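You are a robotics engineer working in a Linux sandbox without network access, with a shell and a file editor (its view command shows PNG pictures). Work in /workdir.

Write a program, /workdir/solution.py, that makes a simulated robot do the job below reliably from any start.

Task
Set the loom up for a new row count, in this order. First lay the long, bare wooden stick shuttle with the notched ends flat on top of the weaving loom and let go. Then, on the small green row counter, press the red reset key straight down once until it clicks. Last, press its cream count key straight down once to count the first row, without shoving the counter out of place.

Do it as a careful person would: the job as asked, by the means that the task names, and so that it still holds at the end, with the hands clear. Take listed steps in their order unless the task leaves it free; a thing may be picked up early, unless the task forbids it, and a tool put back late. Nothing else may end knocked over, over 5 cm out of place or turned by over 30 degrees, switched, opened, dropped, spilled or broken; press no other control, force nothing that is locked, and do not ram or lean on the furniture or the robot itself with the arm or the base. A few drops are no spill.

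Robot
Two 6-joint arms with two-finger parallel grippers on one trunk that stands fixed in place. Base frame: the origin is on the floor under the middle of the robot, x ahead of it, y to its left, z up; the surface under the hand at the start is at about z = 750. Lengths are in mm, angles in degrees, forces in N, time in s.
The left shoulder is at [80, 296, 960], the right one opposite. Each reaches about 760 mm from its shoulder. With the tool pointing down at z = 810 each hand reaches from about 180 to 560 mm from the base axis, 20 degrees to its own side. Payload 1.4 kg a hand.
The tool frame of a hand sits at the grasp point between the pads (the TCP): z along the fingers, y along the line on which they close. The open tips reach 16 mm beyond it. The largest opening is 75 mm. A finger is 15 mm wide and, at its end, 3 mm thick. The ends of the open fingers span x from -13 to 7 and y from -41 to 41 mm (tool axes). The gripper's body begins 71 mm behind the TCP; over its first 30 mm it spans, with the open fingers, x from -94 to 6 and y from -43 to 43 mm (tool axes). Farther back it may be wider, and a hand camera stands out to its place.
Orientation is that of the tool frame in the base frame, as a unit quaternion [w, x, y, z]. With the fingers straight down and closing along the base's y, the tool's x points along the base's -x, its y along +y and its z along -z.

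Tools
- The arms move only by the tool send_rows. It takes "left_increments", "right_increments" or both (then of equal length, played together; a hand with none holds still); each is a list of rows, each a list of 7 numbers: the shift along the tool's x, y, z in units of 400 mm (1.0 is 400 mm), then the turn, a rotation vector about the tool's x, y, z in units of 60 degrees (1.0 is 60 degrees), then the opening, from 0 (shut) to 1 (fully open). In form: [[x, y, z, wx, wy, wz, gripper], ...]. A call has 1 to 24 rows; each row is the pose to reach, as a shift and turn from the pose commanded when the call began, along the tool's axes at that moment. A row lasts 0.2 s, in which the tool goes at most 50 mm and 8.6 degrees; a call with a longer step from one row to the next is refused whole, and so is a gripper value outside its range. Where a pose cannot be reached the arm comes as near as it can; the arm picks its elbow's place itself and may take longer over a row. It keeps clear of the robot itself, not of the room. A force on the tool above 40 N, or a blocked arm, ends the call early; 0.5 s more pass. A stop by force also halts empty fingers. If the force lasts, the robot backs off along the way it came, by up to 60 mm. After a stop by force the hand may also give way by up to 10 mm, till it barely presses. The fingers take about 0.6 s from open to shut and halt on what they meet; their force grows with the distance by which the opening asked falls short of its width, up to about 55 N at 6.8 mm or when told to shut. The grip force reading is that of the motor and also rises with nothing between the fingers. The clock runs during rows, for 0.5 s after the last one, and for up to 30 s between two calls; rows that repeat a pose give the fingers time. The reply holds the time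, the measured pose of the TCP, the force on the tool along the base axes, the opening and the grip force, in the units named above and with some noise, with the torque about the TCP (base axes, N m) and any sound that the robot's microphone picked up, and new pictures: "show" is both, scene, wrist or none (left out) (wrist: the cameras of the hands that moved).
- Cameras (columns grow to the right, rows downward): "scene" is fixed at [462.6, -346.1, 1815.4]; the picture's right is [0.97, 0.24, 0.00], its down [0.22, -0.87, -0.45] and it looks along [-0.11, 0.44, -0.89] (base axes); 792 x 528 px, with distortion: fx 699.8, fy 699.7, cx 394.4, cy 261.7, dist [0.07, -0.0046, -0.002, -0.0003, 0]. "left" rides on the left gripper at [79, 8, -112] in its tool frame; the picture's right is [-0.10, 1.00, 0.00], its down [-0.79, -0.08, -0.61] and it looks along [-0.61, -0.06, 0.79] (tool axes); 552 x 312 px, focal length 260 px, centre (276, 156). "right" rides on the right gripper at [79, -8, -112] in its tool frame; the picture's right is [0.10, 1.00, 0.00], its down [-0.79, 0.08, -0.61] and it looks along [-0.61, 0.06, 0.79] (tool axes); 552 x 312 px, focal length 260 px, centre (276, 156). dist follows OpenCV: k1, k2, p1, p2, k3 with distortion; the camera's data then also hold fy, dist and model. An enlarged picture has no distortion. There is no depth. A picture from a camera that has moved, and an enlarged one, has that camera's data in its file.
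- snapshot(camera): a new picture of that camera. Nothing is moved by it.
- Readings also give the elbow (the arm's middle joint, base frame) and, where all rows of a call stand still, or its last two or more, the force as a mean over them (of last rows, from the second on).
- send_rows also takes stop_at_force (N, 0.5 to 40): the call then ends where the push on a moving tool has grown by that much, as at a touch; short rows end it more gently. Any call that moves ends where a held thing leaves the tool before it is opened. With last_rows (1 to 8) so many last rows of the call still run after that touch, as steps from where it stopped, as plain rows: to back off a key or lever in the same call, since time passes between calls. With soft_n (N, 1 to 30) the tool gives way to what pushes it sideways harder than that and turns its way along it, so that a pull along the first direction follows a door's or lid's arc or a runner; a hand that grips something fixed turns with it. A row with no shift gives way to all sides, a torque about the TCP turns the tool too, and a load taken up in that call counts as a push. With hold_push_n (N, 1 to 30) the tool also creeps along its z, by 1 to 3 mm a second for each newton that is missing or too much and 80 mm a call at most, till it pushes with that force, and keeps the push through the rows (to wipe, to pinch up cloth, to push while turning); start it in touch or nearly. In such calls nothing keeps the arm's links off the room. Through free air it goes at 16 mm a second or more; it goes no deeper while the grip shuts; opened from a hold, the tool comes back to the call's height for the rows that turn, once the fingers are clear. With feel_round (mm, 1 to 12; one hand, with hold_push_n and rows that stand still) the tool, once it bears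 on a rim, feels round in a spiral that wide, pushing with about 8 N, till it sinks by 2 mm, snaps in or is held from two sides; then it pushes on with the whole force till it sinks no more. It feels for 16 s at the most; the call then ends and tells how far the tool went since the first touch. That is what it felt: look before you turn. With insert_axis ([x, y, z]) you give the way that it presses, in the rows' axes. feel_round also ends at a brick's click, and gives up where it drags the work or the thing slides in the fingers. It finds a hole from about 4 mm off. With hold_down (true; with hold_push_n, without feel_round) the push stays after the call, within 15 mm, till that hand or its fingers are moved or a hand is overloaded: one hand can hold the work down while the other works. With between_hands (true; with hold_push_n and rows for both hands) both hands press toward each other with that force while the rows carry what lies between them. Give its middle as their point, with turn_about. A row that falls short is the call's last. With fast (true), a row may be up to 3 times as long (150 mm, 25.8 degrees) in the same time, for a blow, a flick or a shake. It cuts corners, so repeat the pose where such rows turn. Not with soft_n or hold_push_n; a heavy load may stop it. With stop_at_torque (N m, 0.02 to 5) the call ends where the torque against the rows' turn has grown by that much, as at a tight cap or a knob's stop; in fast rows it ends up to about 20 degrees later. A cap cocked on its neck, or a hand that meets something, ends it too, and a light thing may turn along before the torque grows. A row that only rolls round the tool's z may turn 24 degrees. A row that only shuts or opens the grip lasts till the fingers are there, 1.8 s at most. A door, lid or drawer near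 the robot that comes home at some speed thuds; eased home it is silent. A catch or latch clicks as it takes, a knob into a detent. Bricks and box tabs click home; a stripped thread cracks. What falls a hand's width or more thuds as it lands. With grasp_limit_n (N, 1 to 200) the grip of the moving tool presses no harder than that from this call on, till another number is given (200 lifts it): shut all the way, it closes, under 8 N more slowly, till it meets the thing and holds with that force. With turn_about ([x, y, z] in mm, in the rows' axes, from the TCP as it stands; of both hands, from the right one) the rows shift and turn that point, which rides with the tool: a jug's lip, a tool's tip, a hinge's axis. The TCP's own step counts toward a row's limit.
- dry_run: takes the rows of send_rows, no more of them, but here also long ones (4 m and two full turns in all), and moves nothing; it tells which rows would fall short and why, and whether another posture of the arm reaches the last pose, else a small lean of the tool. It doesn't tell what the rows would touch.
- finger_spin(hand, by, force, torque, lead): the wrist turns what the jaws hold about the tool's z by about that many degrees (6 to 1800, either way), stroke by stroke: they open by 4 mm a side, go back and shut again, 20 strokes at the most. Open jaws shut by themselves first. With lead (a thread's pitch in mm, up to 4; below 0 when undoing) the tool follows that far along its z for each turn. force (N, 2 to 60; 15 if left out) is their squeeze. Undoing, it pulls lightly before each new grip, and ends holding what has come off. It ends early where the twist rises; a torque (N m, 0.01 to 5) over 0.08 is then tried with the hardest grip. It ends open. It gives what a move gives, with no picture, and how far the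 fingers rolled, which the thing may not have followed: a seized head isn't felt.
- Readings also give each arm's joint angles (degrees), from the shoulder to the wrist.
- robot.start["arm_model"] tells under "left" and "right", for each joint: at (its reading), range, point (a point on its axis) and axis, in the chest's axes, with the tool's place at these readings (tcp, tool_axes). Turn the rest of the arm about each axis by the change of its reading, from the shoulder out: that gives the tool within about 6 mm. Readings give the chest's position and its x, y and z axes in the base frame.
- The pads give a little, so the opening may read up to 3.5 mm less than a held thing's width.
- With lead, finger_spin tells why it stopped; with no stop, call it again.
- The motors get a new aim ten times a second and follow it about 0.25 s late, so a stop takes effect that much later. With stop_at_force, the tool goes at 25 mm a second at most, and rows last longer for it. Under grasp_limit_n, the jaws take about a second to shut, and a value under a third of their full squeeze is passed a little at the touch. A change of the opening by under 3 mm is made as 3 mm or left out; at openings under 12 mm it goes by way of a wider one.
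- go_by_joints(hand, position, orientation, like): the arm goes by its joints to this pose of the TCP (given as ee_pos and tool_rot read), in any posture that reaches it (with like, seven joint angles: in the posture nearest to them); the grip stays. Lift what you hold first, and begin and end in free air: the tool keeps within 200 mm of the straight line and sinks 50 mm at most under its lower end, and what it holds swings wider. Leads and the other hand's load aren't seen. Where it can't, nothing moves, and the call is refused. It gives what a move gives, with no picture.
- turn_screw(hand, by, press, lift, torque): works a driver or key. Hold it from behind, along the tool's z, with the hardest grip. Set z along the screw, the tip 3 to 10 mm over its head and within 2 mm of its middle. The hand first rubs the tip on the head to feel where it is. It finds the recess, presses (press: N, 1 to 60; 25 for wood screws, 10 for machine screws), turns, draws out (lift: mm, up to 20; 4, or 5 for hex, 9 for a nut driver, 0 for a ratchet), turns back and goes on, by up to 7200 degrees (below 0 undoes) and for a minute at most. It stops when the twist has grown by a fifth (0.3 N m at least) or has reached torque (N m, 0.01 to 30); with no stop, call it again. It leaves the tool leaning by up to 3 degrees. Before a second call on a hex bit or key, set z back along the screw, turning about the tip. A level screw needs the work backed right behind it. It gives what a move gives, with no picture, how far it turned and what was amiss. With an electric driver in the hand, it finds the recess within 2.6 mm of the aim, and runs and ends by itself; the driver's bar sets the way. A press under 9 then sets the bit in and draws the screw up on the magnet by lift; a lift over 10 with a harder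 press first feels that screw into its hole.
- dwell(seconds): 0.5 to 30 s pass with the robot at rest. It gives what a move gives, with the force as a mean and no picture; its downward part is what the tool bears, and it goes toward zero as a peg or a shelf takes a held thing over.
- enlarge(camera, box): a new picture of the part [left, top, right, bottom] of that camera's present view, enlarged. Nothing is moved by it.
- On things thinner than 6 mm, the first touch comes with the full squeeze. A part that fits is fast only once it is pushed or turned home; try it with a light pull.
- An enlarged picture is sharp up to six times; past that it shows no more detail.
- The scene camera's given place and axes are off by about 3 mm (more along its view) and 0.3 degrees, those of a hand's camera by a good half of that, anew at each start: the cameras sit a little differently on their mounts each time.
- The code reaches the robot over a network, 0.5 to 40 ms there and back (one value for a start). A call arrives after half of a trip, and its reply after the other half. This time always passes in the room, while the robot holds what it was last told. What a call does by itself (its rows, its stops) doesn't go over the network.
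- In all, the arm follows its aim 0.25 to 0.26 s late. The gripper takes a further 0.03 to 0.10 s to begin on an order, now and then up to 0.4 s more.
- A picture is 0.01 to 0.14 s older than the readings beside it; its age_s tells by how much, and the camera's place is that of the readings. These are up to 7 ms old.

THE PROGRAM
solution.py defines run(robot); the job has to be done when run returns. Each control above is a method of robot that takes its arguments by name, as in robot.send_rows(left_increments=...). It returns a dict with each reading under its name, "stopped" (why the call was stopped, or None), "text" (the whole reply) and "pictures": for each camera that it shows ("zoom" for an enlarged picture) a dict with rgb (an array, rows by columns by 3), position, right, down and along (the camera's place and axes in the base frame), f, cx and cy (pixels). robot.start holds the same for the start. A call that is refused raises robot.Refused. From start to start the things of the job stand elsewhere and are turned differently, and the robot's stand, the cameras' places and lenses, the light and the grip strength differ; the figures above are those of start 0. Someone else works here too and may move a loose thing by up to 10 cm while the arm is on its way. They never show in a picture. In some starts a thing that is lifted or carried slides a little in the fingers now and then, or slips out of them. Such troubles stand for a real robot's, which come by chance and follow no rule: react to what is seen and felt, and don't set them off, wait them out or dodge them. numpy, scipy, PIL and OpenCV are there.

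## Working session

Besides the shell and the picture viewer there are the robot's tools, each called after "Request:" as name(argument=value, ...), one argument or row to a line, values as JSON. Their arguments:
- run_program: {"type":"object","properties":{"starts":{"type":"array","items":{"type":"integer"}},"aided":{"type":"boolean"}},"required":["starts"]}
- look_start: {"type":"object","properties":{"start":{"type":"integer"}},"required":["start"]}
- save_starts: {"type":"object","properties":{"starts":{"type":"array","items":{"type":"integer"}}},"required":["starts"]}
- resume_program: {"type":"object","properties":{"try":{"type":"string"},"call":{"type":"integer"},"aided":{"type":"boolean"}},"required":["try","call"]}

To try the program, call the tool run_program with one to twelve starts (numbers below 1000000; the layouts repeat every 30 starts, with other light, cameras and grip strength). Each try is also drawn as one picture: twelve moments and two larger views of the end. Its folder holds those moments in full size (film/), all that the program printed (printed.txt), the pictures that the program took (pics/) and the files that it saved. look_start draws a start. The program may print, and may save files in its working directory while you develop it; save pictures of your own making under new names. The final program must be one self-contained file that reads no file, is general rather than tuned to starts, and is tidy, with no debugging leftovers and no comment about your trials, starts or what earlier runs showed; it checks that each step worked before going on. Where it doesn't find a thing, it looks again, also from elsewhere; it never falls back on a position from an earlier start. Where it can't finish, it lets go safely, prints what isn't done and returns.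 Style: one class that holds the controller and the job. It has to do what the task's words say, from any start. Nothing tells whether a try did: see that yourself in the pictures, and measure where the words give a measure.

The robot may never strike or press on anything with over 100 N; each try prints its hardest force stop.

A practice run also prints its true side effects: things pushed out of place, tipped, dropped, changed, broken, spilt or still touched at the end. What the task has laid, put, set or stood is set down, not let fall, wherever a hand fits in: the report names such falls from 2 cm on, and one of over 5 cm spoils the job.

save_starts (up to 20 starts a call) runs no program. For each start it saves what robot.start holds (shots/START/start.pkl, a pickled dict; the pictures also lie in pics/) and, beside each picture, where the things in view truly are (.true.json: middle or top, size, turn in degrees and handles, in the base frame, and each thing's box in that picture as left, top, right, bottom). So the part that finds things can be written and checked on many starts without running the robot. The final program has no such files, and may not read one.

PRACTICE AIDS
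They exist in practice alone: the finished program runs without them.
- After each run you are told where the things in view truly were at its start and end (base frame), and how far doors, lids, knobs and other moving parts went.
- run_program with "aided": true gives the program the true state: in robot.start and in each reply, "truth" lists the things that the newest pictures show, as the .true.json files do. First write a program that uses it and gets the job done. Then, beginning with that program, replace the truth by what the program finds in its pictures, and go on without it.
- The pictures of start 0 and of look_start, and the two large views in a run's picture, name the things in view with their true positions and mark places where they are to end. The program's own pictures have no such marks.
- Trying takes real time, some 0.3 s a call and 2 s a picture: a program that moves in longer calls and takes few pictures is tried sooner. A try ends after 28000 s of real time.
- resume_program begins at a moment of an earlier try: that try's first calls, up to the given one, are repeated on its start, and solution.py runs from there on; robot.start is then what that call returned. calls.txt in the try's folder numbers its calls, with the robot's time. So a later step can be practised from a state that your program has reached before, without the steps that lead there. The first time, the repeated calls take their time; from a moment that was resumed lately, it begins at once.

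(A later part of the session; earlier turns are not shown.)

```bash
cd /workdir && sed -n 520,1039p dev/final_025.py
```

```text
            width = 1 + 2 * int(np.clip(reach / 6 - 8 * stage, 0, 3))
            index = np.broadcast_to(np.arange(len(middles)), lengths.shape)
            return ndimage.map_coordinates(widened[width], [index, shifts[..., 0], shifts[..., 1]],
                                           order=1).mean(1)

        best = self.search(score, spread, error, rounds=12 + reach // 2, tries=300 + 8 * reach)
        return best, score(best[None], 1)[0]

    def take_fix(self, hand, cam):
        """Learn from a picture of the table where the hand truly is. Tells whether that worked."""
        stages = [(24, 1.0), (10, 0.3), (5, 0.1)]
        leans = [(0, 0), (-4, -4), (4, 4), (-4, 4), (4, -4), (-6, 0), (6, 0), (0, -6), (0, 6)]
        tries = [((0, 0), 1), ((0, 0), 0)] if self.fixes[hand] else [(lean, 0) for lean in leans]
        for lean, first in tries:
            error, fit = self.error_at(hand, self.joints(hand)) + [0, 0, 0, *lean, 0], 0.0
            for reach, scale in stages[first:]:
                spread = scale * np.array([9, 9, 6, 3.5, 3.5, 3.5])
                error, fit = self.match_grain(hand, cam, error, spread, reach)
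            if fit > 0.33:
                self.fixes[hand].append((self.joints(hand), error))
                return True
        return False

    # ---------------------------------------------------------------- moving

    def send(self, hand, poses):
        """Play poses, as the motors read them, as steps from where the hand is."""
        pos, rot = self.read_pose(hand)
        rows = [[*(rot.T @ (p - pos) / 400), *(self.turn_of(rot.T @ r) / 60),
                 self.opening[hand] / MAX_OPENING] for p, r in poses]
        self.now = self.robot.send_rows(**{hand + "_increments": np.array(rows).tolist()})
        self.clicks += str(self.now.get("heard")).count("click")

    def between(self, start, end, count):
        turn = self.turn_of(end[1] @ start[1].T)
        return [(start[0] + t * (end[0] - start[0]), self.turn(t * turn) @ start[1])
                for t in np.arange(1, count + 1) / count]

    def line(self, hand, pose, speed=30.0):
        """Go straight to a true pose, by at most speed a row."""
        start, end = self.read_pose(hand), self.as_read(hand, pose)
        count = max(np.linalg.norm(end[0] - start[0]) / speed,
                    np.linalg.norm(self.turn_of(end[1] @ start[1].T)) / min(speed / 5, 8))
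        self.send(hand, self.between(start, end, int(np.clip(np.ceil(count), 1, 24))))

    def travel(self, hand, pose):
        """Swing through free air to a true pose by the joints, never below the lower end."""
        goal = self.inverse(hand, self.as_read(hand, pose), 0.5)
        if goal is None:
            goal = self.inverse(hand, pose, 0)
        if goal is None:
            raise RuntimeError(f"the {hand} hand can't reach {np.round(pose[0])}")
        for _ in range(4):
            start, (pos, rot) = self.joints(hand), self.read_pose(hand)
            path = [self.forward(hand, start + t * (goal - start))[0] for t in np.linspace(0, 1, 161)]
            floor = min(path[0][0][2], path[-1][0][2])
            path = [(np.r_[p[:2], max(p[2], floor)], r) for p, r in path]
            rows = []
            for here, after in zip(path, path[1:] + path[-1:]):
                if (after is here or np.linalg.norm(after[0] - pos) > 42
                        or np.linalg.norm(self.turn_of(after[1] @ rot.T)) > 7.5):
                    pos, rot = here
                    rows.append(here)
            self.send(hand, rows[:24])
            if np.linalg.norm(self.read_pose(hand)[0] - path[-1][0]) < 14:
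                return
        raise RuntimeError(f"the {hand} arm was held up on its way")

    def set_opening(self, hand, opening):
        self.opening[hand] = opening
        self.send(hand, [self.read_pose(hand)] * 4)

    def outward(self, hand):
        """The level direction from the elbow to the hand."""
        way = np.r_[(self.read_pose(hand)[0] - self.now[hand + "_elbow"])[:2], 0]
        return way / np.linalg.norm(way)

    def rise(self, hand, height, speed=25.0):
        """Go up till the TCP is at this height, drawing back where the arm's reach asks for it."""
        pos, rot = self.true_pose(hand)
        goals = [(np.r_[pos[:2], height] - back * self.outward(hand), rot) for back in range(0, 150, 10)]
        goal = next((goal for goal in goals if self.bend(hand, self.as_read(hand, goal)) > 28), goals[0])
        for _ in range(3):
            if self.true_pose(hand)[0][2] < height - 5:
                self.line(hand, self.raised(goal, 5), speed)

    def park(self, hand):
        pos, yaw = PARK[hand]
        if np.linalg.norm(self.read_pose(hand)[0] - pos) > 40:
            self.rise(hand, TABLE_Z + 115)
            self.travel(hand, (np.array(pos, float), self.tool_down(yaw)))

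    def nudge(self, hand, pose, down, gain=0.7):
        """Sink by down and make up a share of what is amiss sideways and in turn. Gives the sinking."""
        (pos, rot), (true_pos, true_rot) = self.read_pose(hand), self.true_pose(hand)
        shift = np.r_[gain * (pose[0] - true_pos)[:2], -down]
        turn = gain * self.turn_of(pose[1] @ true_rot.T)
        count = int(max(np.linalg.norm(shift) / 8, np.linalg.norm(turn) / 2)) + 1
        self.send(hand, self.between((pos, rot), (pos + shift, self.turn(turn) @ rot), min(count, 24)))
        return pos[2] - self.read_pose(hand)[0][2]

    def gap(self, hand, pose):
        return self.true_pose(hand)[0][2] - pose[0][2]

    def hover(self, hand, pose, height, within):
        """Come down to height over a true pose and centre on it. Tells whether that worked.

        Sinking in short steps keeps the joints' friction on one side, so the hand runs true.
        """
        for _ in range(18):
            miss = self.true_pose(hand)[0] - pose[0]
            gap = miss[2] - height
            if gap < 2 and np.hypot(*miss[:2]) < within:
                return True
            self.nudge(hand, pose, np.clip(0.6 * gap, 0 if gap < 2 else 2.5, 25))
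            if self.now["stopped"] or self.now[hand + "_wrist_force"][2] > 11:
                return False
        return np.hypot(*miss[:2]) < 2 * within

    def touch_down(self, hand, pose, beyond, lag=4.0):
        """Sink till the hand lags behind or is beyond mm under pose. Gives its height over pose."""
        behind = 0.0
        for _ in range(24):
            gap = self.gap(hand, pose)
            if gap < -beyond or behind > (lag if gap < 3 else 10):
                break
            step = np.clip(0.5 * gap, 2.5, 6)
            behind = max(0.0, behind + 0.85 * step - self.nudge(hand, pose, step, 0.5 * (gap > 3)))
            if self.now["stopped"]:
                break
        return self.gap(hand, pose)

    # ---------------------------------------------------------------- looking

    def picture(self, camera):
        self.latest[camera] = self.robot.snapshot(camera=camera)["pictures"][camera]
        return self.latest[camera]

    def close_up(self, camera, middle, radius):
        """An enlarged picture round a point, from a camera that hasn't moved since its last one."""
        cam = self.corrected(camera, self.latest[camera])
        rows, columns = cam["rgb"].shape[:2]
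        size = 2 * radius * cam["f"] / np.linalg.norm(middle - cam["position"])
        half = np.array([columns, rows]) / 2 * np.clip(size / rows, 1 / 6, 0.9)
        centre = np.clip(self.project(cam, middle), half, [columns, rows] - half)
        box = [int(value) for value in (*(centre - half), *(centre + half))]
        return self.corrected(camera, self.robot.enlarge(camera=camera, box=box)["pictures"]["zoom"])

    def survey(self):
        """Take the scene camera's picture with both arms out of the way."""
        for hand in PARK:
            self.park(hand)
        self.picture("scene")

    def views(self):
        """Cameras and their pictures: the survey, parts of it enlarged, then views from the hands."""
        yield "scene", self.latest["scene"]
        for middle in ((350, 0), (550, -30), (500, 250), (450, -250)):
            yield "scene", self.close_up("scene", np.r_[middle, TABLE_Z], 260)
        self.map_table([])
        for hand, pos, yaw in LOOKOUTS:
            self.travel(hand, (np.array(pos, float), self.tool_down(yaw, 25)))
            self.take_fix(hand, self.picture(hand))
            yield hand, self.corrected(hand, self.latest[hand])
            self.survey()
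            yield "scene", self.latest["scene"]

    def look_for(self, name, find):
        """What find(camera, picture) makes of the first view in which it finds the thing."""
        for camera, cam in self.views():
            found = find(camera, cam)
            if found is not None:
                if camera != "scene":
                    self.survey()
                return found
        raise RuntimeError(f"the {name} wasn't found")

    def map_table(self, middles):
        """Map the table's grain and its bare parts, in finer detail round the given points."""
        points = self.grid(WORK_AREA, TABLE_Z)
        rgb, seen = self.rectify(self.latest["scene"], points)
        for middle in middles:
            finer, covered = self.rectify(self.close_up("scene", middle, 200), points)
            both = covered & seen
            finer *= np.median(rgb[both], 0) / np.maximum(np.median(finer[both], 0), 1)
            rgb[covered] = finer[covered]
        self.grain_map = self.grain(rgb, seen)
        red = np.uint8(np.clip(rgb[..., 0], 0, 255))
        self.bare_map = self.is_table(rgb) & seen & (red > 0.72 * cv2.medianBlur(red, 15))

    def confirm_shuttle(self, camera, guess, least_ends=0.6):
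        """The shuttle's pose from a close-up round a guess, or None."""
        spread = [4, 2, 0.2, 0.2, 0.2, 1.5] if self.lies_free(guess) else [5, 4, 1, 0.3, 1, 2]
        pose, sides, ends = self.fit_shuttle(self.close_up(camera, guess[0], 150), guess, spread)
        return pose if sides > 0.6 and ends > least_ends else None

    def find_shuttle(self, camera, cam):
        """The shuttle's pose from a picture and a close-up of each likely strip, or None."""
        for guess, sides, ends in self.shuttle_candidates(cam)[:3]:
            pose = sides + ends > 0.9 and self.confirm_shuttle(camera, self.at_rest(cam, guess))
            if pose:
                return pose
        return None

    # ---------------------------------------------------------------- planning the carry

    def grip_pose(self, shuttle, grip):
        """The TCP's pose for a grip (offset toward the shuttle's near end, pitch)."""
        offset, pitch = grip
        rot = self.tool_down(0, pitch)
        return self.chain(shuttle, ([-offset, 0, -SHUTTLE_THICK] - rot @ TIP_EDGE, rot))

    def aloft(self, shuttle):
        """The shuttle level at carrying height over a pose."""
        return self.level([*shuttle[0][:2], CARRY_Z + SHUTTLE_THICK], self.heading(shuttle[1]))

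    def route(self, shuttle, place):
        """Poses at carrying height on the way from the shuttle's pose to place."""
        stops = [self.aloft(shuttle), self.aloft(place)]
        if self.lies_free(shuttle) and self.on_loom(place[0]):
            yaw = 0.45 * self.heading(self.loom[1].T @ place[1])
            stops.insert(1, self.aloft(self.chain(self.loom, self.level([*WAY_IN, 0], yaw))))
        return [pose for start, end in zip(stops, stops[1:]) for pose in self.between(start, end, 2)]

    def cluttered(self, shuttle, place, area):
        """The share of an area, in the axes of place, that is neither bare table nor shuttle."""
        points = self.grid(area, 0, 2.0).reshape(-1, 3) @ place[1].T + place[0]
        local = (points - shuttle[0]) @ shuttle[1]
        own = (np.abs(local[:, 0]) < SHUTTLE_HALF + 7) & (np.abs(local[:, 1]) < SHUTTLE_WIDTH / 2 + 5)
        cells = (points[:, :2] - [WORK_AREA[0], WORK_AREA[2]]).T
        return np.mean(~own & (ndimage.map_coordinates(np.uint8(self.bare_map), cells, order=0) == 0))

    def places_on_loom(self):
        """Shuttle poses on the bare warp, those straight across it first."""
        y = (BARE_WARP[2] + BARE_WARP[3]) / 2 - 3
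        return [self.chain(self.loom, self.level([x, y, SHUTTLE_THICK], sign * angle))
                for angle, x in ((90, 20), (90, -5), (72, 20), (72, 5), (56, 25)) for sign in (1, -1)]

    def places_on_table(self, shuttle):
        """Clear places on the table within the left hand's easy reach, the nearest first."""
        spots = self.grid((400, 620, -160, 80), TABLE_Z + SHUTTLE_THICK, 20).reshape(-1, 3)
        spots = sorted(spots, key=lambda spot: np.linalg.norm(spot - shuttle[0]))
        places = (self.level(spot, yaw) for spot in spots for yaw in (-10, 0, -20))
        clear = (place for place in places if self.lies_free(place, 60)
                 and self.cluttered(shuttle, place, (-142, 142, -36, 36)) < 0.003
                 and self.bend("left", self.grip_pose(place, (35, 25))) > 50)
        return list(itertools.islice(clear, 12))

    def plan(self, shuttle, hand, places, bend, most_offset, most_pitch):
        """The best (shuttle pose, grip, place) with which a hand can take it to one of places."""
        options = []
        for flip, offset, pitch in itertools.product((0, 180), range(0, most_offset + 1, 16),
                                                     range(10, most_pitch + 1, 5)):
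            pose = (shuttle[0], shuttle[1] @ self.turn(flip * UP))
            stretch = max(68 - self.bend(hand, self.grip_pose(pose, (offset, pitch))), 0)
            cost = offset / 25 + (pitch / 20) ** 2 + (stretch / 9) ** 2
            if self.lies_free(shuttle):
                cost += 100 * self.cluttered(shuttle, pose, (-offset - 12, -offset + 20, -32, 32))
            options.append((cost, pose, (offset, pitch)))
        for _, pose, grip in sorted(options, key=lambda option: option[0]):
            def reaches(least, poses):
                return all(self.bend(hand, self.grip_pose(p, grip)) > least for p in poses)

            if reaches(bend, [pose]) and reaches(bend - 10, [self.aloft(pose)]):
                for place in places:
                    if (abs(self.heading(pose[1].T @ place[1])) < 135 and reaches(bend, [place])
                            and reaches(bend - 10, self.route(pose, place))):
                        return pose, grip, place
        return None

    # ---------------------------------------------------------------- the shuttle

    def holds(self, hand):
        return abs(self.now[hand + "_grip_width"] - SHUTTLE_WIDTH + 1.5) < 4.5

    def sight_shuttle(self, hand, shuttle, slack):
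        """The shuttle's pose from the hand's camera, else the scene's; None if it isn't as expected."""
        cam = self.picture(hand)
        fixed = self.take_fix(hand, cam)
        unsure = [0.7, 0.3, 0.3, 1.5] if self.lies_free(shuttle) else [2.5, 1, 1, 1.5]
        spread = [slack, slack, *(unsure if fixed else [5, 3, 3, 3])]
        pose, sides, ends = self.fit_shuttle(self.corrected(hand, cam), shuttle, spread)
        if sides < 0.55 or ends < 0.3:
            pose, sides, ends = self.fit_shuttle(self.close_up("scene", shuttle[0], 150), shuttle,
                                                 [2, 2, 0.2, 0.2, 0.2, 1])
            if not self.fixes[hand] or sides < 0.12 or ends < 0.35:
                return None
        if self.lies_free(pose):
            return self.level([*pose[0][:2], TABLE_Z + SHUTTLE_THICK], self.heading(pose[1]))
        return pose

    def pick(self, hand, shuttle, grip):
        """Grip the shuttle by its edges. Tells whether that worked."""
        self.opening[hand] = SHUTTLE_WIDTH + 18
        pos, rot = self.grip_pose(shuttle, grip)
        view = pos - (SHUTTLE_HALF - 30 - grip[0]) * shuttle[1][:, 0]
        views = [(view + [0, 0, up] - back * shuttle[1][:, 0], rot)
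                 for up, back in ((100, 0), (100, 30), (80, 30), (65, 30))] + [(pos + 60 * UP, rot)]
        self.travel(hand, next((v for v in views if self.bend(hand, v) > 25), views[-1]))
        shuttle = self.sight_shuttle(hand, shuttle, 6)
        if shuttle is None:
            return False
        pose = self.grip_pose(shuttle, grip)
        self.line(hand, self.raised(pose, 55))
        shuttle = self.hover(hand, pose, 26, 3) and self.sight_shuttle(hand, shuttle, 3)
        if not shuttle:
            return False
        pose = self.grip_pose(shuttle, grip)
        if not self.hover(hand, pose, 13, 2) or self.touch_down(hand, pose, 5, 8) > 4.5:
            return False
        self.set_opening(hand, 0)
        self.held = self.undo(self.grip_pose(self.level([0, 0, 0], 0), grip))
        if self.holds(hand) and self.lies_free(shuttle):
            self.swing_clear(hand)
        return self.holds(hand)

    def sight_held(self, hand):
        """Follow a swing of the shuttle between the fingers, as the hand's camera shows it."""
        expected = self.chain(self.read_pose(hand), self.held)
        pivot = self.held[1].T @ (TIP - self.held[0])
        cam = self.picture(hand)
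        pose, sides, ends = self.fit_shuttle(cam, expected, [8, 1, 1.2, 0.5, 8, 0.7], pivot)
        swing = self.turn_of(expected[1].T @ pose[1])[1]
        if sides > 0.5 and 6 < abs(swing) < 28:
            _, old_sides, old_ends = self.fit_shuttle(cam, expected, [8, 1, 1.2, 0.5, 1, 0.7], pivot)
            if sides - old_sides + (ends - old_ends) / 2 > 0.15:
                rot = self.turn([0, swing, 0])
                self.held = self.chain(self.held, (pivot - rot @ pivot, rot))

    def swing_clear(self, hand):
        """Swing the gripped shuttle on the table away from the heddle's end or a wing nut over it."""
        for _ in range(5):
            pos, rot = self.true_pose(hand)
            middle, axes = self.chain((pos, rot), self.held)
            spots = (np.array(OVERHANGS) @ self.loom[1].T + self.loom[0] - middle) @ axes
            near = [x for x, y, _ in spots if abs(x) < SHUTTLE_HALF + 26 and abs(y) < 38]
            if not near:
                return
            pivot = middle - np.sign(near[0]) * SHUTTLE_HALF * axes[:, 0]
            swing = self.turn(3.5 * np.sign(near[0] * (middle - self.loom[0]) @ axes[:, 1]) * UP)
            self.line(hand, (pivot + swing @ (pos - pivot) + 3 * UP, swing @ rot), 8)

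    def carry(self, hand, place):
        """Lift the shuttle and carry it level to over place. Tells whether it is still held."""
        shuttle = self.chain(self.true_pose(hand), self.held)
        self.rise(hand, self.chain(self.aloft(shuttle), self.undo(self.held))[0][2], 15)
        for stop in self.route(shuttle, place):
            if not self.holds(hand):
                return False
            self.sight_held(hand)
            pose = self.chain(stop, self.undo(self.held))
            speed = 22 if self.joints(hand)[2] > 30 else 8  # a stretched arm dips if it bends quickly
            self.line(hand, self.raised(pose, max(0.7 * self.gap(hand, pose), 0)), speed)
        return self.holds(hand)

    def lay(self, hand, place):
        """Set the held shuttle down flat at place and let go. Tells whether it was set down."""
        for height, within in ((18, 4), (9, 5)):
            self.sight_held(hand)
            pose = self.chain(place, self.undo(self.held))
            self.hover(hand, pose, height, within)
            if not self.holds(hand):
                return False
        if self.touch_down(hand, pose, 6) > 12 or not self.holds(hand):
            return False
        self.let_go(hand)
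        return True

    def let_go(self, hand):
        self.set_opening(hand, SHUTTLE_WIDTH + 22)
        self.rise(hand, self.true_pose(hand)[0][2] + 40, 12)

    def lies_on_warp(self, shuttle):
        (x, y, _), rot = self.chain(self.undo(self.loom), shuttle)
        x0, x1, y0, y1 = BARE_WARP
        return x0 < x < x1 and y0 + 30 < y < y1 - 30 and x + SHUTTLE_HALF * abs(rot[0, 0]) < x1 + 15

    def move_shuttle(self, shuttle, passed_over):
        """Take the shuttle to the loom or, by the right hand, into the left one's reach.

        The first passed_over places aren't used. Gives the place where it was set down, or None.
        """
        for hand, *limits in REACHES:
            places = self.places_on_loom() if hand == "left" else self.places_on_table(shuttle)
            plan = self.plan(shuttle, hand, places[passed_over:] or places, *limits)
            if plan is not None:
                break
        else:
            raise RuntimeError("the shuttle is out of reach")
        shuttle, grip, place = plan
        if self.pick(hand, shuttle, grip) and self.carry(hand, place) and self.lay(hand, place):
            return place
        if self.opening[hand] == 0 and self.holds(hand) and self.carry(hand, shuttle):
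            self.lay(hand, shuttle)
        self.withdraw(hand)
        return None

    def lay_shuttle(self):
        """Bring the shuttle onto the loom's bare warp, starting over till it is seen lying there."""
        laid = None
        for attempt in range(12):
            self.survey()
            self.loom = self.look_for("loom", lambda _, cam: self.find_loom(cam))
            # One end is proof enough where it was just laid: the other may be out of view.
            shuttle = (laid and self.confirm_shuttle("scene", laid, 0.35)
                       or self.look_for("shuttle", self.find_shuttle))
            if self.lies_on_warp(shuttle) and (laid or attempt > 7):
                return
            self.map_table([self.loom[0], shuttle[0]])
            laid = self.move_shuttle(shuttle, attempt // 4 * 2)
        raise RuntimeError("the shuttle isn't seen lying on the loom")

    # ---------------------------------------------------------------- the counter

    def key_pose(self, counter, name):
        """The TCP's pose with the shut fingers on a key, turned so that the camera clears the trunk.

        They bear on it with an edge, since their flat end makes the key chatter.
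        """
        top = counter[0] + counter[1] @ [*KEYS[name][:2], KEY_HEIGHT]
        rot = self.tool_down(np.interp(counter[0][0], [190, 270], [80, 35]), 9)
        return top - rot @ (0.4 * TIP + 0.6 * TIP_EDGE), rot

    def view_pose(self, counter, height):
        """A pose from which the hand's camera sees the whole counter."""
        pos, rot = self.key_pose(counter, "count")
        return pos + height * UP + 0.4 * (height - 40) * rot[:, 0], rot

    def sight_counter(self, hand, counter):
        """The counter's pose and its display from a close-up by the hand's camera; each may be None."""
        self.picture(hand)
        zoom = self.close_up(hand, counter[0], 45)
        counter = self.fit_counter(zoom, counter, [2.5, 2.5, 2.5, 0.3, 0.3, 1.5])
        return counter, counter and self.read_display(zoom, counter)

    def approach_counter(self, hand):
        """Bring the shut fingers over the counter. Gives its pose and display as the hand sees them."""
        for height in (85, 110, 70, 95):
            self.survey()
            counter = self.look_for("row counter", lambda _, cam: self.find_counter(cam, WORK_AREA))
            self.map_table([counter[0]])
            self.opening[hand] = 0
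            self.travel(hand, self.view_pose(counter, height))
            self.take_fix(hand, self.picture(hand))
            x, y, _ = counter[0]
            counter = self.find_counter(self.corrected(hand, self.latest[hand]),
                                        (x - 130, x + 130, y - 130, y + 130))
            counter, display = self.sight_counter(hand, counter) if counter else (None, None)
            if counter:
                return counter, display
        raise RuntimeError("the hand's camera doesn't find the row counter")

    def check_counter(self, hand, counter, wanted):
        """The counter's pose and display; unless that reads as wanted, from a second look too."""
        self.line(hand, self.view_pose(counter, 50))
        counter, display = self.sight_counter(hand, counter)
        if display == wanted:
            return counter, display
        counter, second = self.approach_counter(hand)
        return counter, second or display

    def press(self, hand, counter, name):
        """Press a key straight down in one steady stroke and lift off. Tells whether it clicked."""
        clicks = self.clicks
        self.line(hand, self.raised(self.key_pose(counter, name), 50))
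        over_key = self.hover(hand, self.key_pose(counter, name), 24, 2)
        counter = over_key and self.sight_counter(hand, counter)[0]
        if counter and self.hover(hand, self.key_pose(counter, name), 8, 1.5):
            for depth in (self.gap(hand, self.key_pose(counter, name)) + 8, 6, 6):
                if self.clicks == clicks and not self.now["stopped"]:
                    start = self.read_pose(hand)
                    self.send(hand, self.between(start, self.raised(start, -depth), round(depth / 2)))
        # As the joints' friction turns round, the hand would drag inward: lift off a little outward.
        pos, rot = self.read_pose(hand)
        self.send(hand, [(pos + height * UP + 7 * self.outward(hand), rot) for height in (48, 60)])
        return self.clicks > clicks

    def work_counter(self, hand):
        """Reset the counter and count one row, going by the clicks and by its display."""
        counter, display = self.approach_counter(hand)
        for _ in range(8):
            name, wanted = (("reset", "000"), ("count", "001"))[self.steps_done - 1]
            before, clicked = display, self.press(hand, counter, name)
            counter, display = self.check_counter(hand, counter, wanted)
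            if (clicked and display in (wanted, None)) or display == wanted != before:
                self.steps_done += 1
                if self.steps_done == len(STEPS):
                    return
            elif name == "count" and display not in ("000", None):
                print("The counter skipped a row and is set afresh.")
                self.steps_done = 1
        raise RuntimeError("the counter doesn't follow its keys")

    # ---------------------------------------------------------------- the job

    def withdraw(self, hand):
        """Set down what the hand holds and take it out of the way."""
        if self.opening[hand] == 0 and self.holds(hand):
            pos, rot = self.true_pose(hand)
            self.touch_down(hand, (np.r_[pos[:2], TABLE_Z + TIP[2]], rot), 3)
            self.let_go(hand)
        self.park(hand)

    def run(self):
        try:
            self.lay_shuttle()
            self.steps_done = 1
            self.work_counter("right")
            print("The shuttle lies on the loom and the counter is at row 1.")
        except (RuntimeError, self.robot.Refused) as trouble:
            print(f"Stopped: {trouble}. Not done: {', '.join(STEPS[self.steps_done:])}.")
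        for hand in PARK:
            try:
                self.withdraw(hand)
            except (RuntimeError, self.robot.Refused) as trouble:
                print(f"The {hand} hand isn't parked: {trouble}.")


def run(robot):
    LoomJob(robot).run()
```

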